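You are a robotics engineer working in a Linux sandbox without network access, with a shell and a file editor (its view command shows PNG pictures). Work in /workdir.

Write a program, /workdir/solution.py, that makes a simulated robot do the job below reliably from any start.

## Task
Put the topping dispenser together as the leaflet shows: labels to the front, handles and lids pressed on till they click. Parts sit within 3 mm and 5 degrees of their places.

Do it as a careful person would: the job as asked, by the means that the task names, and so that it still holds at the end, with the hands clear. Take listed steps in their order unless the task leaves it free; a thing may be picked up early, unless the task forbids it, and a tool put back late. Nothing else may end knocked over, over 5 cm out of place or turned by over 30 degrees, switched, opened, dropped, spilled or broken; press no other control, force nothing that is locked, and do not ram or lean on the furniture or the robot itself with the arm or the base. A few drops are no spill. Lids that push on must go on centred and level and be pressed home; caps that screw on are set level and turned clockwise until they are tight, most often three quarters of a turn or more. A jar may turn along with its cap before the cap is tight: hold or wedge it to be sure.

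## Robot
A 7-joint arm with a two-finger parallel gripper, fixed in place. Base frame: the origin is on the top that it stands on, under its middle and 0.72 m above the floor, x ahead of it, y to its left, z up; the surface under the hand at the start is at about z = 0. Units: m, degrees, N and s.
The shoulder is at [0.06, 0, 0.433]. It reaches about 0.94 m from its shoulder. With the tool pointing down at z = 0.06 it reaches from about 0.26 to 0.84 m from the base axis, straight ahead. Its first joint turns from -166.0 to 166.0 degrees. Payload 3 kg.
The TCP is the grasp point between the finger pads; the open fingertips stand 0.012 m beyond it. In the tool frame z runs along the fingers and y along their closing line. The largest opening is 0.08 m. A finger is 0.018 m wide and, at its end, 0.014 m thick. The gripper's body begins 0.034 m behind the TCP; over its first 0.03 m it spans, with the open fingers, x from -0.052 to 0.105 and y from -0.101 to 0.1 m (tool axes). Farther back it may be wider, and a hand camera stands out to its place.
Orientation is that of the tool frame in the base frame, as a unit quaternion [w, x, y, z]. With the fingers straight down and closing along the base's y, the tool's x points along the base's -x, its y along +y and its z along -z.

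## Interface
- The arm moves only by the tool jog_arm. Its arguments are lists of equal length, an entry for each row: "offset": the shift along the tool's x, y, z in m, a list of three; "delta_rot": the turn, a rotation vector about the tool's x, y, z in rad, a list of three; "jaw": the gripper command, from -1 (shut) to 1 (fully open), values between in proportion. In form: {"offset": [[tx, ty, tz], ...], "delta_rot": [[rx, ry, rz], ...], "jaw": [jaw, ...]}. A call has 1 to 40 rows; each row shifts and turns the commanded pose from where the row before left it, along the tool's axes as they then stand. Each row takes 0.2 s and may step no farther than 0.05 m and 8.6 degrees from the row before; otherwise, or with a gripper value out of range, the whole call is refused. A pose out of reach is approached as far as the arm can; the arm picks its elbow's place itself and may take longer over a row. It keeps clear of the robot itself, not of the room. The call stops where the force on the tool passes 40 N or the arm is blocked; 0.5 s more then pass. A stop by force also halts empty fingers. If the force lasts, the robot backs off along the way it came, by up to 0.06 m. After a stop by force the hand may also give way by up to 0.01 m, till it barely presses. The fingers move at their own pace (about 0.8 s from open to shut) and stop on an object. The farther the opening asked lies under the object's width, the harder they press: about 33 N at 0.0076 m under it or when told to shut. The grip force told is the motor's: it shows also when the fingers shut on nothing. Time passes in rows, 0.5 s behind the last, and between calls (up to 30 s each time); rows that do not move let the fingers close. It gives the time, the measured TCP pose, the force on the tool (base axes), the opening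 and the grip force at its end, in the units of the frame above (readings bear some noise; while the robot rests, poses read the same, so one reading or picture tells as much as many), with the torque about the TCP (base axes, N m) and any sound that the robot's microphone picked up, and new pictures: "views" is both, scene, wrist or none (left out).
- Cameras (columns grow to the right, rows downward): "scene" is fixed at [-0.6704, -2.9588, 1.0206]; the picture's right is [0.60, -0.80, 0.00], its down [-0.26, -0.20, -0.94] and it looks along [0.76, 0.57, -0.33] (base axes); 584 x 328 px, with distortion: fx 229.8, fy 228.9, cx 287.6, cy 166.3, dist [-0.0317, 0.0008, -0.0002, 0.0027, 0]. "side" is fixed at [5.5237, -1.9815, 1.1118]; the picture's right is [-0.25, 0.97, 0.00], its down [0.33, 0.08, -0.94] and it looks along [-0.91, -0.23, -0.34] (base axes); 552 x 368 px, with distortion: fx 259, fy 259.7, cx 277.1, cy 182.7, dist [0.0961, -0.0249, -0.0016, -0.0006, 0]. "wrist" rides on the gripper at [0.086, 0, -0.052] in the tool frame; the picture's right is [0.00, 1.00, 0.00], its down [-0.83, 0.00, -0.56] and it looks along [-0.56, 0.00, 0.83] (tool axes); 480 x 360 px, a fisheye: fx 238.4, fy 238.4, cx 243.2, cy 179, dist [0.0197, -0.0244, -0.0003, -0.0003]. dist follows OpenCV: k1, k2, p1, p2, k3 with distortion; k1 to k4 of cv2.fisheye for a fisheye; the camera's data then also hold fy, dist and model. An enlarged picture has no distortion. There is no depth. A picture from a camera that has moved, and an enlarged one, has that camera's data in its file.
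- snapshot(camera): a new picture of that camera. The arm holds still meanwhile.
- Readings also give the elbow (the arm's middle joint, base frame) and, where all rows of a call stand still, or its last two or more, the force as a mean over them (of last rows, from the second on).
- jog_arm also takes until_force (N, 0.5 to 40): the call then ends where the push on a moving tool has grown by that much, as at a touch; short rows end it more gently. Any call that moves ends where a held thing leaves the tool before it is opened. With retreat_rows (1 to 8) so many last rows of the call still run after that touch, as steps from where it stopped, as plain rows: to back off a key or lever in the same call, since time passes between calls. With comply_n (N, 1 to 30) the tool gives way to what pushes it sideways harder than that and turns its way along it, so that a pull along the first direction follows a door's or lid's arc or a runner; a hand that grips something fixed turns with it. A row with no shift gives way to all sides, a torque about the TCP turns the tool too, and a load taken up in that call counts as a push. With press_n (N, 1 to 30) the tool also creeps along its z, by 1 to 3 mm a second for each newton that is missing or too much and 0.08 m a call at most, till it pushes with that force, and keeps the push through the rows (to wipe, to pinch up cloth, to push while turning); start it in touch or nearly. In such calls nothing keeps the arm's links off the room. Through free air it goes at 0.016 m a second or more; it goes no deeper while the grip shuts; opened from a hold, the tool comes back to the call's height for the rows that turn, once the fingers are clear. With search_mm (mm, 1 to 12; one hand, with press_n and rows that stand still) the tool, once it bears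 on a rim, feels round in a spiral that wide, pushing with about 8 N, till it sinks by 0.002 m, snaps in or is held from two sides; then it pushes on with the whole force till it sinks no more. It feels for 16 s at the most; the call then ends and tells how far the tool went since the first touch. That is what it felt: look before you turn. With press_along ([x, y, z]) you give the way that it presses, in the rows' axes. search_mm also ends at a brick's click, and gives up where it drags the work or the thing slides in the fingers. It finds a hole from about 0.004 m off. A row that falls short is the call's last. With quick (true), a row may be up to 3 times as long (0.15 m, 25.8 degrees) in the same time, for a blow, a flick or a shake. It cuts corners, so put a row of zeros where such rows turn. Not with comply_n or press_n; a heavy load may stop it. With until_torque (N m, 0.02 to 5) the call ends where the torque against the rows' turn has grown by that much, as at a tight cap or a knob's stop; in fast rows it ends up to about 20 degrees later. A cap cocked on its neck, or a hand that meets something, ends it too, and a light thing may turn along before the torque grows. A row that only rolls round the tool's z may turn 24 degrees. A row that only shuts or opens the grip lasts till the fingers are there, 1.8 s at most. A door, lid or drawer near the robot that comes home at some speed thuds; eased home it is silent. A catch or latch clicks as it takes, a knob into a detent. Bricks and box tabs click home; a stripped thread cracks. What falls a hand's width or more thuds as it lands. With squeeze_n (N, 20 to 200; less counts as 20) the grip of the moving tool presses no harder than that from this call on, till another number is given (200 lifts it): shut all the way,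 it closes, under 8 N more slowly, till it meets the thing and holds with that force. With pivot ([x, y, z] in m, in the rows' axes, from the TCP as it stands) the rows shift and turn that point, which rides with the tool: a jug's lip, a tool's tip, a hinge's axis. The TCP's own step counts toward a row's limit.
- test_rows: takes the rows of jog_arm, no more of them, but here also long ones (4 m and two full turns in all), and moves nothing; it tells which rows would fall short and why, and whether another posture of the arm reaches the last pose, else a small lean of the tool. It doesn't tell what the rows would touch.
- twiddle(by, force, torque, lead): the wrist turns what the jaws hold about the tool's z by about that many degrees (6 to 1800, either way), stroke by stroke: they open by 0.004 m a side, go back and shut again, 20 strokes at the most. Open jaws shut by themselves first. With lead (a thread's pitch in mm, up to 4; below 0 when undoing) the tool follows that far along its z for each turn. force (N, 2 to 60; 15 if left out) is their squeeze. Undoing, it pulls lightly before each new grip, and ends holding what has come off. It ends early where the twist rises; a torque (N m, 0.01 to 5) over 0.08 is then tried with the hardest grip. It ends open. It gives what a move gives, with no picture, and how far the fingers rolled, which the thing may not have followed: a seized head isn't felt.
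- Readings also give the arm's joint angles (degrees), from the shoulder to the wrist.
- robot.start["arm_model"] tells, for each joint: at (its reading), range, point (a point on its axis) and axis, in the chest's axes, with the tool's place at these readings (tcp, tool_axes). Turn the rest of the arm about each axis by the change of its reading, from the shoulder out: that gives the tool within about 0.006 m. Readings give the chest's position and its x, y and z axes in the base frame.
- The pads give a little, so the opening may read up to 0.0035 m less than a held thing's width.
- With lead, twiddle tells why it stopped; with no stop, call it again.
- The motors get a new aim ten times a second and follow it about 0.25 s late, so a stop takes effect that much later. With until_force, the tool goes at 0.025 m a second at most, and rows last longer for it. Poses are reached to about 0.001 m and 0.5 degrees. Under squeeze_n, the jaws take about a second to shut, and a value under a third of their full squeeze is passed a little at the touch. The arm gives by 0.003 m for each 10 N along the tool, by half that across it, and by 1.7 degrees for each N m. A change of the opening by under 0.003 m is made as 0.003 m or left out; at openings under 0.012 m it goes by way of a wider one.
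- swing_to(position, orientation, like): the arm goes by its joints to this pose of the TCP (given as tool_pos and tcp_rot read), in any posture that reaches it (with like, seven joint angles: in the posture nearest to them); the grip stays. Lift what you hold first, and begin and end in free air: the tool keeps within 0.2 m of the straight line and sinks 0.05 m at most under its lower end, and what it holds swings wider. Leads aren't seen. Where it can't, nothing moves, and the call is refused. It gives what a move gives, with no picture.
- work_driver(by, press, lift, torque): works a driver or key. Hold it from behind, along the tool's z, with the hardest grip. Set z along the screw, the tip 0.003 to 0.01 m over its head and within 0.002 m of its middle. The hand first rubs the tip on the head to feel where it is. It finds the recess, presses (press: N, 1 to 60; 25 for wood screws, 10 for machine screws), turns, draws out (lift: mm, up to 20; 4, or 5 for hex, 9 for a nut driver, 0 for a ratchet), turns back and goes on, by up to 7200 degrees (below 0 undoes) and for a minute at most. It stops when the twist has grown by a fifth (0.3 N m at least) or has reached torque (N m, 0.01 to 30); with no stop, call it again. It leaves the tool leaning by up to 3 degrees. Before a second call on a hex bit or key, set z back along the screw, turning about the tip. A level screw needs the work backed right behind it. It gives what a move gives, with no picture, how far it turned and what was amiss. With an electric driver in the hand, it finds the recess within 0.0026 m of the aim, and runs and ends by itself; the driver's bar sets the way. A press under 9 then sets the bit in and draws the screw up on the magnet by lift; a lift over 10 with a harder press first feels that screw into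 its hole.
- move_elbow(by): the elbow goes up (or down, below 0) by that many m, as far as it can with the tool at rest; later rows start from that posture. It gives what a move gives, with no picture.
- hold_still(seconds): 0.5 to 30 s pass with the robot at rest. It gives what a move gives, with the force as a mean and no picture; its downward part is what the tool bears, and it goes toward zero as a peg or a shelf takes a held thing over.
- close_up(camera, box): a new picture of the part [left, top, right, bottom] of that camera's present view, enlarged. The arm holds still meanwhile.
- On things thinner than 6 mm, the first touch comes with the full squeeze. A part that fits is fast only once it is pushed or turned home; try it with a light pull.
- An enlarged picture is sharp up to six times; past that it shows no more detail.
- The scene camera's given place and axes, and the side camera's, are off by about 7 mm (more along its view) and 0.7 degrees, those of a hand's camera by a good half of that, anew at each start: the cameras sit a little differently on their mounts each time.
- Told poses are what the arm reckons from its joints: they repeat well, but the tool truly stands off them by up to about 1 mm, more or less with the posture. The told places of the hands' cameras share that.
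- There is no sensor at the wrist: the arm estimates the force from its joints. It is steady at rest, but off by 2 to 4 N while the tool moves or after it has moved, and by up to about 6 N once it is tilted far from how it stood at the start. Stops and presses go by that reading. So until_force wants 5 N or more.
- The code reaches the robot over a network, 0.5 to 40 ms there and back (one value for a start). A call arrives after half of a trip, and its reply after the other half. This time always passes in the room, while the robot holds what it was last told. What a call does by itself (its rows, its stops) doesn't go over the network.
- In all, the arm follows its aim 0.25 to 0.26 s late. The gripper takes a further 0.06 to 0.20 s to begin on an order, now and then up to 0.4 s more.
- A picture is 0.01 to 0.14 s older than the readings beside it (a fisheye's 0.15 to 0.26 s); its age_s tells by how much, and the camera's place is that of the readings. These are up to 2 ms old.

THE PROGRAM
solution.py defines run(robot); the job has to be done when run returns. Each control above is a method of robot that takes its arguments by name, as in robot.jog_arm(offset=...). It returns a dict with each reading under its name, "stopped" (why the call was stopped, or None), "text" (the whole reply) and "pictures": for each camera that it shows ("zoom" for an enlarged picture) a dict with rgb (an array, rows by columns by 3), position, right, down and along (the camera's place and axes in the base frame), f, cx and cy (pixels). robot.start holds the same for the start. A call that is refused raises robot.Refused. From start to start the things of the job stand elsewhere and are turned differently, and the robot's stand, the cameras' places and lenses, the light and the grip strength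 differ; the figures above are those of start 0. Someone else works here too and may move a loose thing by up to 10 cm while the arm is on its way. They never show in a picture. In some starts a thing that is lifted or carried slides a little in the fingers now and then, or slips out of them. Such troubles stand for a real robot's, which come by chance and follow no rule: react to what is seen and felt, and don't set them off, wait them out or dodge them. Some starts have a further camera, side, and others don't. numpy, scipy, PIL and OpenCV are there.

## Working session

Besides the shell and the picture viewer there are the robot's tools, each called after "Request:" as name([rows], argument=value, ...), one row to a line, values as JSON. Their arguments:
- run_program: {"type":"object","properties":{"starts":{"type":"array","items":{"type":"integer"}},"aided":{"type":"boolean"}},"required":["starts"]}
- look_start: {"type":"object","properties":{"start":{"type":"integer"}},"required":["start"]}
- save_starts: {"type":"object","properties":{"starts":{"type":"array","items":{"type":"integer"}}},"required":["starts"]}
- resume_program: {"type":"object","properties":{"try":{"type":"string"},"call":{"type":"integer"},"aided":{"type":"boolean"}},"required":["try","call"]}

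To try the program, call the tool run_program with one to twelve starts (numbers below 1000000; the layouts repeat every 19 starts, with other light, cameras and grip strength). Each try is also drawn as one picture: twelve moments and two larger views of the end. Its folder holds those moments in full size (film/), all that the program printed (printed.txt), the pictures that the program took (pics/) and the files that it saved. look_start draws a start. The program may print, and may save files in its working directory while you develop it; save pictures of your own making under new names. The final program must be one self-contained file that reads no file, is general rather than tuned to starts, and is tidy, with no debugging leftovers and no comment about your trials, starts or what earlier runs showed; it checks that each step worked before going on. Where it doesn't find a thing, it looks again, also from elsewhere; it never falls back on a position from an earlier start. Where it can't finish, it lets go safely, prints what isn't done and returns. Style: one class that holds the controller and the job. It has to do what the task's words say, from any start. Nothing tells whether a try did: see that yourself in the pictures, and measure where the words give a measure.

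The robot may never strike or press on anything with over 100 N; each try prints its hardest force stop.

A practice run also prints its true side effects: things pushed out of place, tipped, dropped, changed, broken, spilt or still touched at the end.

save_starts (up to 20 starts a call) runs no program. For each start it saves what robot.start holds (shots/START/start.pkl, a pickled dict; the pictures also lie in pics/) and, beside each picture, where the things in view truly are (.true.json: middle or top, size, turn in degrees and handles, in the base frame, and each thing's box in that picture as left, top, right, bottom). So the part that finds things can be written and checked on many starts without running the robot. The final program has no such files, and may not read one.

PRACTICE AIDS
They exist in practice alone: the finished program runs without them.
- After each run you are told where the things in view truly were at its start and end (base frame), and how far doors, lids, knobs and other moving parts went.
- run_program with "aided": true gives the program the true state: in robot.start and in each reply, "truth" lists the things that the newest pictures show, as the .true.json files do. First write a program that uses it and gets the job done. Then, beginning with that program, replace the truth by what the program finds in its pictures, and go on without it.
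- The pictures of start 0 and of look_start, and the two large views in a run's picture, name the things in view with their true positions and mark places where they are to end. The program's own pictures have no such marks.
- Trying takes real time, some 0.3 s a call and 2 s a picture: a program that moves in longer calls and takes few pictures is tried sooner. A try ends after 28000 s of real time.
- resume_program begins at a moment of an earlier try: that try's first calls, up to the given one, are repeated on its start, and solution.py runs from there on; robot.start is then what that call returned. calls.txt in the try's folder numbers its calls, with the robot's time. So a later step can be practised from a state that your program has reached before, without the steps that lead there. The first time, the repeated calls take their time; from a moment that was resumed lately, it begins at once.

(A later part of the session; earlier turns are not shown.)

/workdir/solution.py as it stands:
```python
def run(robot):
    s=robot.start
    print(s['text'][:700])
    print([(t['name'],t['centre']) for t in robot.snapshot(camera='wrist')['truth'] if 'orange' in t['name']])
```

```bash
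cd /workdir; cp bak/solution_044.py solution.py; wc -l src/*; cat src/i_grasp.py
```

```text
    71 src/a_head.py
    41 src/b_init.py
   227 src/c_geom.py
   120 src/d_shapes.py
   135 src/e_fit.py
   202 src/f_find.py
   327 src/g_plan.py
   467 src/h_look.py
   358 src/i_grasp.py
   317 src/j_act.py
  2265 total

    # --------------------------------------------------------------- planning

    def fitted(self, kind, slot):
        """The part of that kind in the slot, or None."""
        return next((thing for thing in self.things if thing.kind == kind and thing.slot == slot), None)

    def assembled(self):
        return [thing for thing in self.things if thing.slot is not None]

    def loose(self, kind=None):
        return [thing for thing in self.things
                if thing.kind in self.PARTS and thing.slot is None and kind in (None, thing.kind)]

    def mate(self, kind, slot):
        return self.stand if kind == "chute" else self.fitted(self.PARTS[kind].onto, slot)

    def belongs(self, part, slot):
        return part.kind != "hopper" or part.colour == self.colours[slot]

    def goal(self, kind, slot, like=None):
        """Where the part belongs; of its like turns, the one nearest to the given pose."""
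        pose = self.mate(kind, slot).pose @ self.shift(*np.array(self.PARTS[kind].place) * MM)
        if kind == "chute":
            pose = pose @ self.shift(0.1 * slot - 0.05)
        return pose if like is None else self.twin(kind, pose, like)

    def twin(self, kind, pose, like):
        axis, step = self.PARTS[kind].twins
        return max((pose @ self.turn(axis, angle) for angle in range(0, 360, step)),
                   key=lambda other: np.sum(other[:3, :3] * like[:3, :3]))

    def holds(self, part, aside):
        """Where the fingers may hold a part: a point (mm), the directions in which they
        may close, its width there (mm) and a cost; with aside, also to move it only."""
        x, y, _ = np.eye(3)
        ring = [self.turn("z" if part.kind == "lid" else "y", angle)[:3, 0] for angle in range(0, 180, 15)]
        holds = {
            "chute": [((0, 0, 70), (x, y), 56, 0), ((0, 0, 78), (x, y), 56, 10)],
            "wheel": [((0, -36.5, 0.5), ring, 8, 0), ((0, -39.5, 5), (x,), 8, 15)],
            "handle": [((0, -3, 0), ring, 32, 0), ((0, -7, 0), (x,), 32, 5), ((0, -7, 5), (x,), 32, 12)],
            "hopper": [((0, 0, 80), (x, y), 56, 0), ((0, 0, 90), (x, y), 56, 10)],
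            "lid": [((0, 0, 25.5), ring, 18, 0)],
        }[part.kind]
        return holds + aside * {
            "chute": [((0, 0, up), (x, y), 56, 20) for up in (38, 54)]
            + [((0, 0, 13), (x, y), 44, 25)] * int(part.pose[2, 2] < -0.9),
            "wheel": [((0, along, up), (x,), width, 5 + abs(along - 7) + up)
                      for along in (-6, 7, 20) for up, width in ((0, 40), (21, 21))] + [((0, 42.5, 0), (x,), 8, 20)],
            "handle": [((0, 0, up), (y,), 20, 23 + up) for up in (7, 14)],
            "hopper": [((0, 0, up), (x, y), 56, 20) for up in (12, 22, 36, 50, 65)],
            "lid": [((0, 0, 8), (x, y), 56, 20)] + [((side, 0, 8), (y,), 56, 25) for side in (-16, 16)],
        }[part.kind]

    def grasps(self, part, tilts, aside=False):
        """Ways to take a part where it lies; one that leans on something, also by the fingertips alone."""
        pose, found = self.rolled(part.kind, part.pose), []
        for point, ways, width, cost in self.holds(part, aside):
            opening = min(80, width + 22) * MM
            for way, side, tilt, up in itertools.product(ways, (1, -1), tilts, (0, 7) if part.leaning else (0,)):
                way = side * pose[:3, :3] @ way
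                if abs(way[2]) < (0.13 if len(ways) > 2 else 0.52):
                    lean = np.radians(abs(tilt))
                    tip = (12 * np.cos(lean) + 9 * np.sin(lean)) * MM
                    place = self.apply(pose, np.array(point) * MM)
                    place[2] = max(place[2] + up * MM + (tip - 12 * MM) * (part.kind == "lid"),
                                   tip + 2.5 * MM + abs(way[2]) * (opening / 2 + 0.015))
                    tool = (self.shift(*place) @ self.turn("z", np.degrees(np.arctan2(-way[0], way[1])))
                            @ self.turn("x", np.degrees(np.arcsin(way[2]))) @ self.tool_pose((0, 0, 0), 0, tilt))
                    grip = np.linalg.solve(tool, part.pose)
                    end_on = part.kind == "wheel" and grip[0, 3] < -0.01
                    found.append(SimpleNamespace(grip=grip, width=width * MM, tilt=tilt, opening=opening,
                                                 cost=cost + 6 * up + abs(tilt) / 2 + 35 * end_on))
        return found

    def strain(self, part, tools, opening, backs=((0, 0, 0), (0, 0, 0.04), (0, 0, 0.08))):
        """How awkward each tool pose and the way to it are: infinite where they can't be, more where
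        the like has failed before, and BLOCKED more for each loose part that is in the way."""
        tools, things = np.array(tools), self.others(part)
        movable = np.array([thing.kind in self.PARTS and thing.slot is None for thing in things])
        gaps, room = np.ones((len(tools), len(things))), np.full(len(tools), 90.0)
        gaps[:, 0] = self.lowest(self.hand_at(tools, 0, 6))
        for back in [*backs, None]:
            usable = (gaps[:, ~movable].min(1) > 2 * MM) & (room > 3)
            if back is not None and usable.any():
                nearer, less = self.clearance(self.shift(*back) @ tools[usable], opening, things)
                gaps[usable], room[usable] = np.minimum(gaps[usable], nearer), np.minimum(room[usable], less)
        blocks = movable & (gaps < 4 * MM)
        costs = 60 * np.exp(-np.where(blocks, 1, gaps).min(1).clip(0) / (6 * MM)) + 2 * np.maximum(0, 22 - room)
        for failed in self.failed:
            alike = np.einsum("nij,ij->n", tools[:, :3, :3], failed[:3, :3]) > 1 + 2 * np.cos(np.radians(18))
            costs += 50 * alike * (np.linalg.norm(tools[:, :3, 3] - failed[:3, 3], axis=1) < 0.03)
        return np.where(usable, costs + self.BLOCKED * blocks.sum(1), np.inf)

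    def passes(self, plan):
        """The tool poses that the hand passes at the plan's part, and its opening there."""
        if plan.grasp is None:
            tools, opening = [self.shift(*share * plan.way) @ plan.tool for share in (0, 0.5, 1)], 0
        else:
            tools, opening = [plan.part.pose @ np.linalg.inv(plan.grasp.grip)], plan.grasp.opening
        return [self.shift(z=up) @ tool for tool in tools for up in (0, 0.04, 0.08)], opening

    def in_the_way(self, plan):
        things = [thing for thing in self.loose() if thing is not plan.part]
        gaps = self.clearance(*self.passes(plan), things)[0]
        return [thing for thing, gap in zip(things, gaps.T) if gap.min() < 4 * MM]

    def best_grasps(self, part, grasps, count):
        """The easiest of the grasps, with the strain of the pick added to their cost."""
        for opening in {grasp.opening for grasp in grasps}:
            group = [grasp for grasp in grasps if grasp.opening == opening]
            tools = [part.pose @ np.linalg.inv(grasp.grip) for grasp in group]
            clear = self.separation(self.hand_at(tools, opening), part) > 1.5 * MM
            for grasp, cost in zip(group, np.where(clear, self.strain(part, tools, opening), np.inf)):
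                grasp.cost += cost
        return sorted((grasp for grasp in grasps if np.isfinite(grasp.cost)), key=lambda grasp: grasp.cost)[:count]

    @staticmethod
    def turns_left(part):
        """How many quarter turns bring the part the same way up as it is to be fitted."""
        if part.kind in ("wheel", "handle"):
            return int(abs(part.pose[2, 1]) > 0.3)
        return int(part.pose[2, 2] < 0.9) + int(part.pose[2, 2] < -0.4)

    def ready(self, part):
        return not (part.leaning or self.turns_left(part))

    def plan_fit(self, part, slot):
        """The best way to take the part from where it lies to its slot, or None."""
        spec, goal = self.PARTS[part.kind], self.goal(part.kind, slot)
        grasps = self.best_grasps(part, self.grasps(part, range(-30, 41, 10)), 100) if self.ready(part) else []
        if not grasps:
            return None
        axis, step = spec.twins
        angles = range(0, 360, step) if axis == "z" else (0, -15, 15, -30, 30)
        options = list(itertools.product(grasps, angles))
        tools = [goal @ self.turn(axis, angle) @ np.linalg.inv(grasp.grip) for grasp, angle in options]
        plans = []
        for standoff, above, extra in ((22, 0.025, 0), (10, 0.005, 60)):
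            out = -goal[:3, :3] @ spec.way * (spec.depth + standoff) * MM
            path = [(0, 0, 0), out, (0, 0, 0.05), out + (0, 0, above)]
            costs = self.strain(part, tools, grasps[0].width + 0.01, path)
            costs += [extra + grasp.cost + abs(angle) / 3 * (axis == "y") for grasp, angle in options]
            best = costs.argmin()
            if np.isfinite(costs[best]):
                plans.append(SimpleNamespace(part=part, grasp=options[best][0], tool=tools[best], slot=slot,
                                             standoff=standoff, cost=costs[best]))
            if costs[best] < 100:
                break
        return min(plans, key=lambda plan: plan.cost, default=None)

    def free_spots(self, part, count=8):
        """The most open places among those between which the parts lay, and the room round them."""
        cells = self.level(0)[::4, ::4].reshape(-1, 3)
        reach = np.linalg.norm(cells[:, :2] - self.shoulder[:2], axis=1)
        cells = cells[(self.inside(cells) > 0) & (reach > 0.24) & (reach < 0.66)]
        room = np.minimum(0.05 + self.inside(cells), self.room_at(cells, self.others(part)))
        spots = []
        for index in np.argsort(-room):
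            if room[index] > 0.05 and all(np.linalg.norm(cells[index] - spot) > 0.05 for spot, _ in spots):
                spots.append((cells[index], room[index]))
        return spots[:count]

    def plan_move(self, part, slot=None, keep_clear=None, righting=False):
        """The best way to set the part down elsewhere, or None; with righting, turned toward the way up that it needs.

        With slot, it is to be easy to go on from there; with keep_clear, out of the way of that plan.
        """
        pairs, options = self.rightings(part) if righting else self.levellings(part), []
        for (grasp, tilt), (spot, room), yaw in itertools.product(pairs, self.free_spots(part), range(0, 360, 30)):
            cost = grasp.cost + 400 * max(0, 0.14 - room) + 60 * np.linalg.norm(spot - part.pose[:3, 3])
            tool = self.set_down(part, grasp, tilt, spot[:2], yaw)
            options.append(SimpleNamespace(part=part, grasp=grasp, tool=tool, slot=None, cost=cost))
        if not options:
            return None
        costs = self.strain(part, [option.tool for option in options], max(grasp.opening for grasp, _ in pairs))
        if keep_clear is not None:
            hand = self.hand_at(*self.passes(keep_clear))
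            for index in np.flatnonzero(np.isfinite(costs)):
                placed = self.thing(part.kind, None, options[index].tool @ options[index].grasp.grip)
                costs[index] += self.BLOCKED * (self.separation(hand, placed).min() < 0.015)
        for option, cost in zip(options, costs):
            option.cost += cost if cost < self.BLOCKED else np.inf
        options = sorted((option for option in options if np.isfinite(option.cost)), key=lambda option: option.cost)
        if slot is None or not options:
            return options[0] if options else None
        home, tried = (part.pose, part.leaning), []
        for option in options:
            part.pose, part.leaning = self.rested(part.kind, option.tool @ option.grasp.grip), False
            if len(tried) < 8 and not any(np.less(self.gap(part.pose, pose), (0.1, 40)).all() for _, pose in tried):
                option.then = self.prospect(part, slot)
                option.cost += option.then + self.BLOCKED * self.turns_left(part)
                tried.append((option, part.pose))
                if option.then < 70:
                    break
        part.pose, part.leaning = home
        return min((option for option, _ in tried), key=lambda option: option.cost)

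    def prospect(self, part, slot):
        """How awkward the part's next step toward the slot is."""
        steps = [self.plan_fit(part, slot)] if self.ready(part) else [grasp for grasp, _ in self.rightings(part)]
        return min((step.cost for step in steps if step), default=10 * self.BLOCKED)

    def levellings(self, part):
        """The easiest grasps, each with the tilt of the tool that brings the part nearest to a way that it can lie."""
        def lean(grasp, tilt):
            pose, axis = self.tool_pose((0, 0, 0), 0, tilt) @ grasp.grip, "xyz".index(self.PARTS[part.kind].twins[0])
            slopes = np.arcsin(np.clip([pose[2, axis], self.rested(part.kind, pose)[2, axis]], -1, 1))
            return np.degrees(np.ptp(slopes)) + abs(tilt - grasp.tilt) / 4

        return [(grasp, min(range(-40, 61, 4), key=lambda tilt: lean(grasp, tilt)) if part.leaning else grasp.tilt)
                for grasp in self.best_grasps(part, self.grasps(part, range(-45, 66, 5), True), 6)]

    def pushers(self, part):
        """Poses of the shut hand, turned and leaning all ways, with its tips at several heights of the part."""
        low, top = np.percentile(self.apply(part.pose, self.shapes[part.kind].corners)[:, 2], (0, 100))
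        turns = itertools.product(range(0, 360, 30), range(-45, 61, 15), (0, -25, 25))
        hands = self.stand.pose @ [self.tool_pose((0, 0, 0), yaw, tilt) @ self.turn("x", roll)
                                   for yaw, tilt, roll in turns]
        hands[:, :3, 3] = np.c_[-0.012 * hands[:, :2, 2], np.zeros(len(hands))]
        hands[:, 2, 3] = -self.lowest([boxes[:, :6] for boxes in self.hand_at(hands, 0)])
        heights = [max(low + 3 * MM, share * top) for share in (0, 0.3, 0.7)]
        hands = np.vstack([self.shift(*self.middle(part)[:2], height) @ hands for height in heights])
        return hands[self.lowest(self.hand_at(hands, 0)) > 2 * MM]

    def push_ways(self, part):
        """The shifts by which the part can be pushed, each with a cost: less where it can be taken sooner."""
        lying = self.thing(part.kind, part.colour, self.rested(part.kind, part.pose))
        grasps = self.grasps(lying, (-20, 0, 20, 40), True)
        takes = lying.pose @ np.linalg.inv([grasp.grip for grasp in grasps])
        middle, lengths = self.middle(part), np.arange(0, 0.2, 0.02)
        for heading in range(0, 360, 15):
            way = (self.stand.pose @ self.turn("z", heading))[:3, 0]
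            shifts = np.array([self.shift(*length * way) for length in lengths])
            room = self.room_round(part, shifts, *self.loose())
            on_table = self.inside(middle + shifts[:, :3, 3]) > min(0, self.inside(middle)) - 0.02
            free = np.argmin(np.r_[on_table & (room > min(room[0], 5 * MM) - 2 * MM), False])
            need = next((lengths[index] for index in range(2, free, 2)
                         if self.strain(part, shifts[index] @ takes, grasps[0].opening).min() < np.inf), 0.25)
            if free > 2 and (need < 0.25 or room[free - 1] > max(room[0], 0)):
                way *= min(need + 0.02, lengths[free - 1], 0.08)
                crowded = self.room_round(part, [self.shift(*way / 2), self.shift(*way)]).min() < 0
                yield way, 1000 * (need - min(room[free - 1], 0.08)) + 80 * crowded

    def plan_push(self, part):
        """The best way to push a part that can't be taken toward where it can, or None."""
        hands, plans = self.pushers(part), []
        for way, cost in self.push_ways(part):
            backs = np.outer(np.arange(0.016, 0.08, 0.006), -way / np.linalg.norm(way))
            starts = np.array([self.shift(*back) @ hands for back in backs])
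            gaps = self.separation(self.hand_at(starts.reshape(-1, 4, 4), 0), part).reshape(starts.shape[:2])
            starts = starts[np.argmax(gaps > 3 * MM, 0), range(len(hands))][gaps.max(0) > 3 * MM]
            starts = starts[(self.separation(self.hand_at(self.shift(*0.2 * way) @ starts, 0, 6), part) > 0)
                            & (self.separation(self.hand_at(self.shift(z=0.03) @ starts, 0), part) > 2 * MM)]
            if len(starts):
                path = [(0, 0, 0), (0, 0, 0.04), (0, 0, 0.08), way / 2, way, way + (0, 0, 0.05)]
                costs = (cost + self.strain(part, starts, 0, path) + 20 * np.abs(starts[:, 2, 1])
                         + 1000 * np.abs(starts[:, 2, 3] - 0.012 - 0.6 * self.middle(part)[2]))
                self.log("shove", way, len(starts), cost, costs.min())  #D
                plans.append(SimpleNamespace(part=part, grasp=None, slot=None, tool=starts[costs.argmin()],
                                             way=way, cost=costs.min()))
        return min((plan for plan in plans if np.isfinite(plan.cost)), key=lambda plan: plan.cost, default=None)

    def rightings(self, part):
        """The easiest grasps, each with the tilt of the tool that turns the part toward the way up that it needs."""
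        swing = 72 if part.kind == "handle" else 36 if part.kind == "lid" and part.pose[2, 2] < -0.95 else 90
        pairs = [(grasp, grasp.tilt + way * swing) for way in (-1, 1)
                 for grasp in self.best_grasps(part, self.grasps(part, -way * np.array([25, 36, 47, 58]), True), 24)]
        pairs = [pair for pair in pairs if self.righted(part, self.tool_pose((0, 0, 0), 0, pair[1]) @ pair[0].grip)
                 and self.lowest(self.hand_at([self.set_down(part, *pair, (0, 0), 0)], 0, 6))[0] > 2 * MM]
        return sorted(pairs, key=lambda pair: pair[0].cost)[:4]

    def righted(self, part, pose):
        """Whether the part, let go at the pose, is nearer to the way up that it needs."""
        pose = self.rested(part.kind, pose)
        return abs(pose[2, 1]) < 0.3 if part.kind == "handle" else pose[2, 2] > part.pose[2, 2] + 0.15

    def set_down(self, part, grasp, tilt, place, yaw):
        """The tool pose at which the held part touches the table at the place."""
        return self.lay(part.kind, self.tool_pose((0, 0, 0), yaw, tilt) @ grasp.grip, place) @ np.linalg.inv(grasp.grip)

    def rolled(self, kind, pose):
        """The pose, with a wheel or handle rolled to that one of its like turns whose z is nearest to up."""
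        step = {"wheel": 60, "handle": 5}.get(kind, 360)
        if abs(pose[2, 1]) > 0.99:
            return pose
        return pose @ self.turn("y", step * round(np.degrees(np.arctan2(pose[2, 0], pose[2, 2])) / step))

    def rested(self, kind, pose):
        """The pose in which a part comes to lie on the table when it is let go at the pose."""
        ups, pose = np.array(self.PARTS[kind].rests, float), self.rolled(kind, pose)
        if kind not in ("wheel", "handle"):
            ups = np.vstack([self.apply(self.turn("z", angle), ups) for angle in range(0, 360, 90)])
        up = max(ups @ pose[:3, :3].T, key=lambda way: way[2])
        return self.lay(kind, self.upright(up) @ pose, self.apply(pose, self.shapes[kind].middle)[:2])

    def upright(self, up):
        """The least turn that makes the direction point up."""
        axis = np.cross(up, (0, 0, 1)) + (1e-9, 0, 0)
        return self.screw(np.r_[0, 0, 0, axis / np.linalg.norm(axis) * np.arctan2(np.hypot(*up[:2]), up[2])])

    def lay(self, kind, pose, place):
        """The pose shifted so that the part lies on the table with its middle over the place."""
        middle, corners = (self.apply(pose, points) for points in (self.shapes[kind].middle, self.shapes[kind].corners))
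        return self.shift(*(place - middle[:2]), -corners[:, 2].min()) @ pose

    def cramped(self):
        """Those newly found parts that will be much harder to take once the steps up to theirs are done."""
        def ease(part):
            grasps = self.best_grasps(part, self.grasps(part, range(-20, 41, 10), True), 1)
            return grasps[0].cost % self.BLOCKED if grasps else np.inf

        real, parts = self.things, [part for part in self.loose() if part.new]
        now, later = [ease(part) for part in parts], {}
        self.things = list(real)
        for kind in self.PARTS:
            self.things += [self.thing(kind, None, self.goal(kind, slot), slot) for slot in (0, 1)]
            later.update({index: ease(part) for index, part in enumerate(parts) if part.kind == kind})
        self.things = real
        self.log("cramped", [(part.kind, now[index], later[index]) for index, part in enumerate(parts) if later[index] > 15])  #D
        for index, part in enumerate(parts):
            part.new = later[index] >= now[index] + 40
        return [part for part in parts if part.new]

    def plan_regrasp(self, part, slot):
        """The best move after which the part is easier to fit, or None."""
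        righting = self.plan_move(part, slot, righting=True) if self.turns_left(part) else None
        if righting and righting.grasp.cost < self.BLOCKED:
            return righting
        plain = self.plan_move(part, slot)
        return plain if not righting or plain and max(plain.grasp.cost, plain.then) < self.BLOCKED else righting

    def plan_part(self, kind, slot):
        """The next move of a part of the kind toward the slot, or None."""
        parts = [part for part in self.loose(kind) if self.belongs(part, slot)]
        if not parts:
            raise LookupError(f"no {kind} is to be seen")
        plans = [self.plan_fit(part, slot) for part in parts
                 if self.ready(part) and (kind != "hopper" or self.find_label(part))]
        if min((plan.cost for plan in plans if plan), default=np.inf) > 0.8 * self.BLOCKED:
            plans += [self.plan_regrasp(part, slot) for part in parts]
        return (min(filter(None, plans), key=lambda plan: plan.cost + 40 * (plan.slot is None), default=None)
                or next(filter(None, map(self.plan_push, parts)), None))

    def unblock(self, plan):
        """The plan, or the move that has to come first because a loose part is in its way. None if there is none."""
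        for _ in range(4):
            blockers = self.in_the_way(plan) if plan else []
            if not blockers:
                return plan
            plan = self.plan_move(blockers[0], keep_clear=plan) or self.plan_push(blockers[0])
        return None

    def plan(self, kind, slot):
        """The next move toward getting a part into the slot: first of all, of what is or will be in the way."""
        strays = [part for part in self.loose() if part.leaning] + self.cramped()
        plans = (self.unblock(self.plan_move(part) or self.plan_push(part)) for part in strays)
        return next(filter(None, plans), None) or self.unblock(self.plan_part(kind, slot))
```

```bash
cd /workdir; cat dev/rp.py; cat dev/d7.sh; ls dev; ls runs | tail -30
```

```text
from off import *
import json,pickle
def rdir(r): return glob.glob('/workdir/runs/%s_start%s'%tuple(r.split('_')))[0]
def rjob(r): return Job(SimpleNamespace(start=pickle.load(open(rdir(r)+'/start.pkl','rb'))))
def rviews(j,r,cam='wrist'):
    out=[]
    for f in sorted(glob.glob(rdir(r)+'/pics/*_%s.json'%cam)):
        p=json.load(open(f)); p['rgb']=cv2.imread(f[:-4]+'png')[:,:,::-1].copy()
        v=j.read_picture(p); v.tool=v.told@np.linalg.inv(j.LENS); v.opening=0.08; v.name=f.split('/')[-1]; out.append(v)
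    return out
def rstate(r,n):
    j=rjob(r); d=pickle.load(open(rdir(r)+'/d%03d.pkl'%n,'rb')); j.mount=d['mount']; j.grip=d['grip']; j.things=[]
    for k,c,P,slot,held in d['things']:
        t=j.thing(k,c,P); t.slot=slot; j.things.append(t)
        if held: j.held=t
        if k=='stand': j.stand=t
    v=SimpleNamespace(**d['view']); j.tool=v.tool; j.reading=dict(j.reading,grip_width=v.opening)
    return j,v,d
def rwide(j,r,n):
    d=pickle.load(open(rdir(r)+'/w%03d.pkl'%n,'rb')); p=dict(d['pic'],rgb=cv2.imdecode(d['jpg'],1))
    v=j.read_picture(p); v.tool=v.told@np.linalg.inv(j.LENS); v.opening=d['reading'].get('grip_width',0.014); v.truth=d['truth']; return v
def tdist(j,kind,pose,truth):
    c=j.apply(pose,j.shapes[kind].middle); ts=[t for t in truth if KIND.get(t['name'])==kind]
    if not ts: return 'T-'
    t=min(ts,key=lambda t:np.linalg.norm(t['centre']-c)); ax=pose[:3,1 if kind in('wheel','handle') else 2]
    return 'T%s t%s/%.0f'%(((c-t['centre'])*1000).round(),t['tilt'],np.degrees(np.arccos(ax[2])))
#!/bin/bash
cd /workdir/dev; export OMP_NUM_THREADS=1
python3 d7.py 0 $2 > /tmp/x0 & python3 d7.py 1 $2 > /tmp/x1; wait; sort -n /tmp/x0 /tmp/x1 > /tmp/$1.txt
awk '{s[$2" "$5]+=$3; if($5=="OK"){p+=$6*$3;w+=$3} else f+=$3} END{for(k in s)print k,s[k]; print "zfail",f,"pushes",p/w}' /tmp/$1.txt | sort | tr '\n' ';'
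MUJOCO_LOG.TXT
aid.py
base.py
build.py
cal.py
collect.py
d3sum.py
d4.py
d5.py
d6.py
d7.py
d7.sh
dbg.py
ddis.py
dims.py
dmap.py
drop.py
drop2.py
drop3.py
drun.sh
ds.py
dsum.py
e1.py
e2.py
e3.py
e4.py
exp1.py
fp.py
hardcases.pkl
hp.py
ih.py
lg.sh
lids.py
maps.py
meas.py
meas2.py
mounts.pkl
mounts_true.pkl
off.py
pk.py
pushes.py
rp.py
sab.py
sh.py
sheet.py
shw.py
slides.py
slips.py
sub.py
t1.py
t10.py
t11.py
t12.py
t13.py
t14.py
t2.py
t20.py
t21.py
t22.py
t23.py
t24.py
t25.py
t26.py
t27.py
t28.py
t29.py
t3.py
t30.py
t31.py
t31b.py
t32.py
t33.py
t34.py
t35.py
t36.py
t37.py
t38.py
t39.py
t4.py
t40.py
t41.py
t42.py
t43.py
t44.py
t45.py
t46.py
t47.py
t48.py
t49.py
t5.py
t50.py
t51.py
t52.py
t53.py
t54.py
t55.py
t56.py
t57.py
t58.py
t59.py
t59b.py
t6.py
t60.py
t61.py
t61.sh
t62.py
t63.py
t64.py
t65.py
t7.py
t70.py
t71.py
t8.py
t9.py
top.py
top2.py
v1.py
wv.py
x1.py
x_reach.py
x_reach2.py
x_swing.py
040_start71
040_start72
040_start73
040_start74
040_start75
040_start76
040_start77
040_start78
040_start79
041_start69
042_start77
043_start76
044_start1003
044_start1004
044_start1005
044_start1006
044_start1007
044_start1008
044_start1009
044_start1010
044_start1011
044_start1012
044_start1013
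044_start1014
045_start1003
045_start1004
045_start1013
046_start1013
047_start1013
048_start1013
```

```bash
cd /workdir; cat src/j_act.py; cat src/a_head.py
```

```text
    # --------------------------------------------------------------- handling

    def feel(self, goal, force=8, step=0.004):
        """Goes straight toward the goal until something resists. False if something did."""
        free = self.jog(self.line(self.tool, goal, step), rest=2, until_force=force)
        if self.held and not self.holding():
            raise RuntimeError(f"the {self.held.kind} slipped out of the fingers")
        return free

    def holding(self):
        return self.held is not None and self.reading["grip_width"] > self.width - 4 * MM

    def take(self, part, grasp):
        """Takes hold of a loose part and lifts it clear."""
        self.set_jaw(grasp.opening)
        self.go(self.shift(z=0.08) @ part.pose @ np.linalg.inv(grasp.grip))
        self.look_again(part)
        tool = part.pose @ np.linalg.inv(grasp.grip)
        if not (self.settle(self.shift(z=0.08) @ tool, 2 * MM) and self.feel(tool, step=0.005)
                and self.settle(tool, 0.6 * MM)):
            self.log("unsettled", self.delta(tool, self.tool), np.degrees(self.angles), self.force, self.reading["text"][:300])  #D
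            raise RuntimeError(f"the hand can't get down to the {part.kind}")
        self.look_again(part)
        distance, angle = self.gap(part.pose, tool @ grasp.grip)
        if distance > 5 * MM or angle > 10:
            raise RuntimeError(f"the {part.kind} has moved")
        self.set_jaw(0)
        self.log("width", self.reading["grip_width"], self.force)  #D
        trouble = f"the fingers missed the {part.kind}"
        if abs(self.reading["grip_width"] - grasp.width + 0.7 * MM) < 3.5 * MM:
            self.held, self.width, self.returns = part, grasp.width, 0
            self.grip = self.first_grip = grasp.grip
            lifts = [self.shift(z=up) for up in np.arange(0.02, 0.1, 0.01)]
            if self.feel(lifts[np.argmax(self.room_round(part, lifts) > 0)] @ tool, 12, 0.005):
                return
            self.feel(tool)
            trouble = f"the {part.kind} is caught"
        self.let_go(grasp.opening)
        self.forget(part)
        raise RuntimeError(trouble)

    def shove(self, plan):
        """Pushes a loose part along the table with the shut fingers."""
        self.set_jaw(0.02)
        self.go(self.shift(z=0.08) @ plan.tool)
        self.look_again(plan.part)
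        self.set_jaw(0)
        pushed = self.feel(plan.tool, step=0.005) and self.feel(self.shift(*plan.way) @ plan.tool, step=0.005)
        self.forget(plan.part)
        self.failed.append(plan.tool)
        if not pushed:
            raise RuntimeError(f"the {plan.part.kind} can't be pushed")
        self.move([self.shift(*-0.1 * plan.way) @ self.tool])
        self.rise(0.06)

    def let_go(self, opening, rest=0):
        """Opens the fingers and lifts the hand off the part."""
        self.held = None
        self.set_jaw(opening)
        self.move([], rest)
        self.rise(0.06)

    def held_outline(self):
        return self.outline(self.thing(self.held.kind, None, self.tool @ self.grip), 0.008)

    def put_down(self, tool):
        """Sets the held part on the table, with the hand at about that pose."""
        part = self.held
        self.go(self.shift(z=0.03) @ tool)
        view = self.close_up(self.held_outline())
        self.measure_grip(view)
        self.show("put", view, [(part.kind, self.tool @ self.grip)])  #D
        if part.kind not in ("wheel", "handle") and (tool @ self.grip)[2, 2] > 0.95:
            tool = self.rested(part.kind, tool @ self.grip) @ np.linalg.inv(self.grip)
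        tool = self.shift(z=-self.apply(tool @ self.grip, self.shapes[part.kind].corners)[:, 2].min()) @ tool
        self.settle(self.shift(z=0.02) @ tool, MM)
        self.feel(self.shift(z=-MM) @ tool, 6, 0.003)
        self.log("put", part.kind, self.delta(tool, self.tool), self.force)  #D
        part.pose, part.leaning, part.new = self.rested(part.kind, self.tool @ self.grip), False, False
        self.let_go(self.width + 0.008, 3)

    def way(self):
        """The direction in which the held part goes home."""
        return self.stand.pose[:3, :3] @ self.PARTS[self.held.kind].way

    def before(self, tool, back):
        """The tool's pose with the held part drawn out of its place and that many mm farther."""
        return self.shift(*-self.way() * (self.PARTS[self.held.kind].depth + back) * MM) @ tool

    def short(self, tool):
        return (tool[:3, 3] - self.tool[:3, 3]) @ self.way()

    def align(self, slot, like, back):
        """Brings the held part before its place, by a picture that shows both.

        Returns the tool's pose with the part home.
        """
        part = self.held
        mate = self.mate("wheel" if part.kind == "handle" else part.kind, slot)
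        target = self.thing(part.kind, None, self.goal(part.kind, slot))
        beside = self.outline(mate, 0.005) if part.kind == "handle" else self.outline(target, 0.02)
        view = self.close_up(np.vstack([self.held_outline(), beside]))
        self.measure_grip(view)
        self.show("align", view, [(part.kind, self.tool @ self.grip), (mate.kind, mate.pose)])  #D
        self.measure_mate(mate, view, part.kind != "handle")
        tool = self.goal(part.kind, slot, like @ self.grip) @ np.linalg.inv(self.grip)
        if min(self.separation(self.hand_at([tool], self.width), thing)[0] for thing in self.others()) < -2 * MM:
            raise RuntimeError(f"the {part.kind} has slid too far in the fingers")
        self.settle(self.before(tool, back))
        if self.gap(self.tool, self.before(tool, back))[0] > MM: self.log("unsettled", self.delta(self.before(tool, back), self.tool), np.degrees(self.angles))  #D
        if self.gap(self.tool, self.before(tool, back))[0] > 4 * MM:
            raise RuntimeError("the arm can't get there")
        return tool

    def push_in(self, tool):
        """Lowers the held part into its place. False if it didn't get there."""
        self.feel(self.shift(*self.way() * 4 * MM) @ tool, 8, 0.002)
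        self.log("push", self.short(tool) * 1000, self.delta(tool, self.tool, self.stand.pose), self.force, self.truth(self.held, self.tool @ self.grip, True))  #D
        return self.short(tool) < min(0.45 * self.PARTS[self.held.kind].depth, 6) * MM

    def press(self, limit, count):
        """Presses on step by step, up to the limit (N), until there is a click. False if none came."""
        for _ in range(count):
            if "snap" in self.heard or -self.force @ self.way() > limit:
                break
            stopped = not self.jog([self.shift(*self.way() * 1.5 * MM) @ self.tool], rest=3)
            self.log("press", self.force)  #D
            if stopped:
                break
        return "snap" in self.heard

    def push_handle(self, tool):
        """Presses the held handle onto its shaft, which slides back by its play, and draws that forward again.

        If it sticks, it is pressed anew a little higher, since the shaft can give way upward only.
        """
        home, lift = self.shift(*self.way() * self.PLAY) @ tool, self.shift(z=0.4 * MM)
        for _ in range(4):
            self.feel(self.shift(*self.way() * 2 * MM) @ home, 7, 0.002)
            self.log("push", self.short(home) * 1000, self.delta(home, self.tool, self.stand.pose), self.force, self.heard, self.truth(self.held, self.tool @ self.grip, True))  #D
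            if "snap" in self.heard or self.short(home) < 5 * MM or -self.force @ self.way() > 5:
                break
            home = lift @ home
            self.move([lift @ self.tool])
        clicked = "snap" in self.heard or self.short(home) < 5 * MM and self.press(11, 3)
        if clicked:
            self.settle(tool)
        return clicked

    def push_lid(self, tool):
        """Presses the held lid onto its hopper; if it sticks half way in, it is let fall level first."""
        self.push_in(tool)
        if 2.5 * MM < self.short(tool) < 5 * MM:
            self.set_jaw(self.width + 0.005)
            self.set_jaw(0)
        clicked = self.short(tool) < 5 * MM and self.press(45, 18)
        self.jog([self.shift(z=self.GIVE * max(0, self.force[2])) @ self.tool], rest=3)
        return clicked

    def seat(self, plan):
        """Fits the held part into its slot and lets go of it."""
        part = self.held
        push = {"handle": self.push_handle, "lid": self.push_lid}.get(part.kind, self.push_in)
        self.go(self.before(plan.tool, plan.standoff))
        self.align(plan.slot, plan.tool, 5)
        for _ in range(4):
            tool = self.align(plan.slot, plan.tool, 2)
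            self.heard = ""
            if push(tool):
                break
            self.move(self.line(self.tool, self.before(tool, 8), 0.004), rest=3)
        else:
            raise RuntimeError(f"the {part.kind} doesn't go in")
        part.slot = plan.slot
        part.pose = self.goal(part.kind, plan.slot)
        self.let_go(self.width + 0.01)
        if not self.sits(part, 0.35):
            self.forget(part)
            raise RuntimeError(f"the {part.kind} hasn't stayed in its place")

    # -------------------------------------------------------------------- job

    def recover(self):
        """Frees the hand after a move has failed, and notes the pose that was tried; a part that it holds goes back."""
        self.jog([], rest=6)
        if self.held and self.reading["grip_width"] < 2.5 * MM:
            self.log("DROPPED", self.held.kind, (self.tool @ self.grip)[:3, 3], self.truth(self.held, self.tool @ self.grip))  #D
            self.held.pose = self.tool @ self.grip
            self.forget(self.held)
            self.held = None
            self.set_jaw(0.014)
        elif self.tried is not None:
            self.failed.append(self.tried)
        self.tried = None
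        self.rise(0.06)
        if self.held:
            self.put_back()

    def put_back(self):
        """Returns the held part to the table; from high up and by feel if it isn't sure how that hangs."""
        part, self.returns = self.held, self.returns + 1
        if self.returns == 1 and self.holding() and self.measure_grip(self.close_up(self.held_outline())):
            self.put_down(self.refuge)
            return
        self.log("HANGING", self.held.kind, self.reading["grip_width"], self.returns)  #D
        self.width = self.reading["grip_width"]
        if self.returns < 4 and not self.fly(self.shift(z=0.08) @ self.refuge):
            raise RuntimeError("the arm can't get there")
        lowered = self.shift(z=self.refuge[2, 3] - self.tool[2, 3]) @ self.tool
        self.jog(self.line(self.tool, lowered, 0.004), until_force=6)
        part.pose = self.tool @ self.grip
        self.forget(part)
        self.let_go(min(0.08, self.width + 0.02))

    def start_over(self, kind, count):
        """There is no way on with the parts as they are mapped: they are looked for anew, but only a few times."""
        trouble = f"there is no way to take a {kind} and fit it"
        if count > 3:
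            raise LookupError(trouble)
        for part in self.loose(kind):
            self.forget(part)
        raise RuntimeError(trouble)

    def advance(self, plan):
        """Makes the planned move."""
        self.log("PLAN", plan.part.kind, plan.slot, "fit" if plan.slot is not None else "move", plan.grasp.tilt if plan.grasp else "SHOVE", plan.cost, self.to_polar(plan.tool))  #D
        if plan.grasp is None:
            self.tried = plan.tool
            self.shove(plan)
            return
        self.tried = plan.part.pose @ np.linalg.inv(plan.grasp.grip)
        self.refuge = plan.tool if plan.part.leaning else self.tried
        self.take(plan.part, plan.grasp)
        self.tried = plan.tool
        if plan.slot is None:
            self.put_down(plan.tool)
        else:
            self.seat(plan)

    def install(self, kind, slot):
        """Gets a part of the kind into the slot, clearing the way for it and trying again as needed.

        After a few mishaps the earlier steps are looked over; False if one of them is in doubt.
        """
        trouble, mishaps, dead_ends = None, 0, itertools.count(1)
        if self.missing(kind):
            self.searches = len(self.ROUNDS)
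        for _ in range(24):
            try:
                if trouble:
                    self.recover()
                trouble = self.tried = None
                self.survey()
                if self.fitted(kind, slot):
                    return True
                if mishaps >= 2:
                    mishaps = 0
                    if not self.inspect(self.LOOSE_FITS, 0.5):
                        return False
                plan = self.plan(kind, slot)
                if plan is None:
                    self.start_over(kind, next(dead_ends))
                self.advance(plan)
            except RuntimeError as error:
                self.log("ERROR", kind, slot, error)  #D
                trouble, mishaps = error, mishaps + 1
        if not self.fitted(kind, slot):
            raise trouble or RuntimeError(f"no {kind} could be brought into place")
        return True

    def withdraw(self):
        """Lets go of what is still held, on the table, and lifts the hand clear."""
        for _ in range(6):
            try:
                if self.held:
                    self.recover()
                above = self.shift(z=max(0.02, 0.42 - self.tool[2, 3])) @ self.tool
                if self.fly(above) or self.fly(self.from_polar([0.4, self.to_polar(self.tool)[1], 0.42, 0, 0, 0])):
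                    return
            except RuntimeError as error:
                print("While withdrawing:", error)

    def inspect(self, kinds, least):
        """Looks from the front at the fitted parts of those kinds that have nothing on them.

        False if one isn't seen in its place; it then no longer counts as fitted.
        """
        mates = [self.mate(part.kind, part.slot) for part in self.assembled()]
        parts = [part for part in self.assembled() if part.kind in kinds and not any(part is mate for mate in mates)]
        front = self.stand.pose @ self.shift(0, -0.06, 0.15)
        self.log("INSPECT", [part.kind for part in parts])  #D
        if parts and self.face(front[:3, 3], tilt=25, skip=self.assembled(), normal=-front[:3, 1]):
            self.measure_mate(self.stand, self.close_up(self.outline(self.stand, 0.02)), True)
        for part in parts:
            if not self.sits(part, least):
                self.forget(part)
                return False
        return True

    def run(self):
        try:
            self.survey()
            slots = sorted((0, 1), key=lambda slot: self.to_polar(self.goal("chute", slot) @ self.DOWN)[0])
            for _ in range(5):
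                if all(self.install(kind, slot) for kind, slot in itertools.product(self.PARTS, slots)):
                    break
            self.inspect(self.PARTS, 0.3)
        except (LookupError, RuntimeError) as error:
            print("Stopped:", error)
        self.withdraw()
        undone = [f"{self.SIDES[slot]} {kind}" for kind in self.PARTS for slot in (0, 1) if not self.fitted(kind, slot)]
        print("Not fitted: " + ", ".join(undone) if undone else "The dispenser is put together.")


def run(robot):
    DispenserJob(robot).run()
"""Assembles the topping dispenser with one arm and its wrist camera."""
import itertools
from types import SimpleNamespace

import cv2
import numpy as np
from scipy import ndimage
from scipy.sparse.csgraph import dijkstra
from scipy.spatial import ConvexHull
from scipy.spatial.distance import cdist
from scipy.spatial.transform import Rotation

MM = 0.001


class DispenserJob:
    """Controller and job. Poses are 4x4 matrices in the base frame, in metres and degrees."""

    CELL = 0.004
    CREEP = 0.015
    BLOCKED = 150
    PLAY = 2.2 * MM
    GIVE = 0.3 * MM
    SIDES = ("left", "right")
    LOOSE_FITS = ("chute", "wheel", "hopper")
    ROUNDS = ((0.36, 0), (0.46, -20), (0.3, 20))
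    DOWN = np.diag([-1.0, 1.0, -1.0, 1.0])
    LENS = np.array([[0.0, -0.8270, -0.5622, 0.086],
                     [1.0, 0.0, 0.0, 0.0],
                     [0.0, -0.5622, 0.8270, -0.052],
                     [0.0, 0.0, 0.0, 1.0]])

    # Boxes round the forearm: limits from the wrist along its axis, toward the elbow and across both.
    FOREARM = MM * np.array([((-58, 100), (-50, 50), (-50, 50)), ((100, 120), (-42, 130), (-42, 42)),
                             ((120, 134), (-32, 60), (-32, 32)), ((-62, 100), (50, 350), (-60, 60))])
    # Boxes round each kind of thing: x, y and z limits in mm, and a turn about x in degrees.
    BOUNDS = {
        "stand": [(-105, 105, -40, 63, 0, 105, 0), (-105, 105, -63, 63, 0, 9, 0)],
        "leaflet": [(-212, 212, -86, -76, -48, 260, -30), (-212, 212, 0, 97, 0, 160, 0)],
        "robot": [(-260, 88, -126, 216, 0, 101, 0), (-255, -185, 130, 200, 100, 900, 0),
                  (-170, 98, -45, 45, 100, 520, 0), (-170, 78, -78, 78, 100, 520, 0),
                  (-170, 45, -108, 108, 100, 520, 0)],
        "chute": [(-28, 28, -28, 28, 28, 84, 0), (-22, 22, -22, 22, 0, 28, 0)],
        "wheel": [(-20, 20, -16, 30, -18, 18, 0), (-6, 6, -39, 39, -6, 6, 0)],
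        "handle": [(-16, 16, -10, 10, -16, 16, 0)],
        "hopper": [(-28, 28, -28, 28, 0, 95, 0)],
        "lid": [(-28, 28, -28, 28, 0, 10, 0), (-9, 9, -9, 9, 10, 26, 0)],
    }
    # The parts in the leaflet's order. onto, place (mm), way and depth (mm) tell what each goes onto,
    # where, from which side and how far in. twins gives the axis and the step (degrees) of the turns
    # that leave it the same. patch is the height and radius (mm) of its patch of colour. rests lists
    # which of its directions may point up on the table: the first as it is to be fitted.
    PARTS = {
        "chute": SimpleNamespace(
            colours=("black", "black"), onto="stand", place=(0, 2.65, 77), way=(0, 0, -1), depth=28,
            twins=("z", 180), patch=(48, 34),
            rests=[(0, 0, 1), (1, 0, 0), (0, 1, 0), (0, 0, -1), (0.945, 0, 0.326), (0, 0.945, 0.326)]),
        "wheel": SimpleNamespace(
            colours=("red", "red"), onto="chute", place=(0, -7, 53), way=(0, 0, -1), depth=49,
            twins=("y", 1), patch=(18, 24), rests=[(0, 0, 1)]),
        "handle": SimpleNamespace(
            colours=("white", "white"), onto="wheel", place=(0, -36.3, 0), way=(0, 1, 0), depth=13,
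            twins=("y", 1), patch=(12, 17), rests=[(0, 0, 1), (0, -1, 0), (0, 1, 0)]),
        "hopper": SimpleNamespace(
            colours=("green", "orange"), onto="chute", place=(0, 0, 74), way=(0, 0, -1), depth=10,
            twins=("z", 360), patch=(50, 36), rests=[(0, 0, 1), (1, 0, 0), (0, 0, -1)]),
        "lid": SimpleNamespace(
            colours=("black", "black"), onto="hopper", place=(0, 0, 88), way=(0, 0, -1), depth=7,
            twins=("z", 90), patch=(10, 32), rests=[(0, 0, 1), (0, 0, -1), (0.58, 0, -0.815)]),
    }
```

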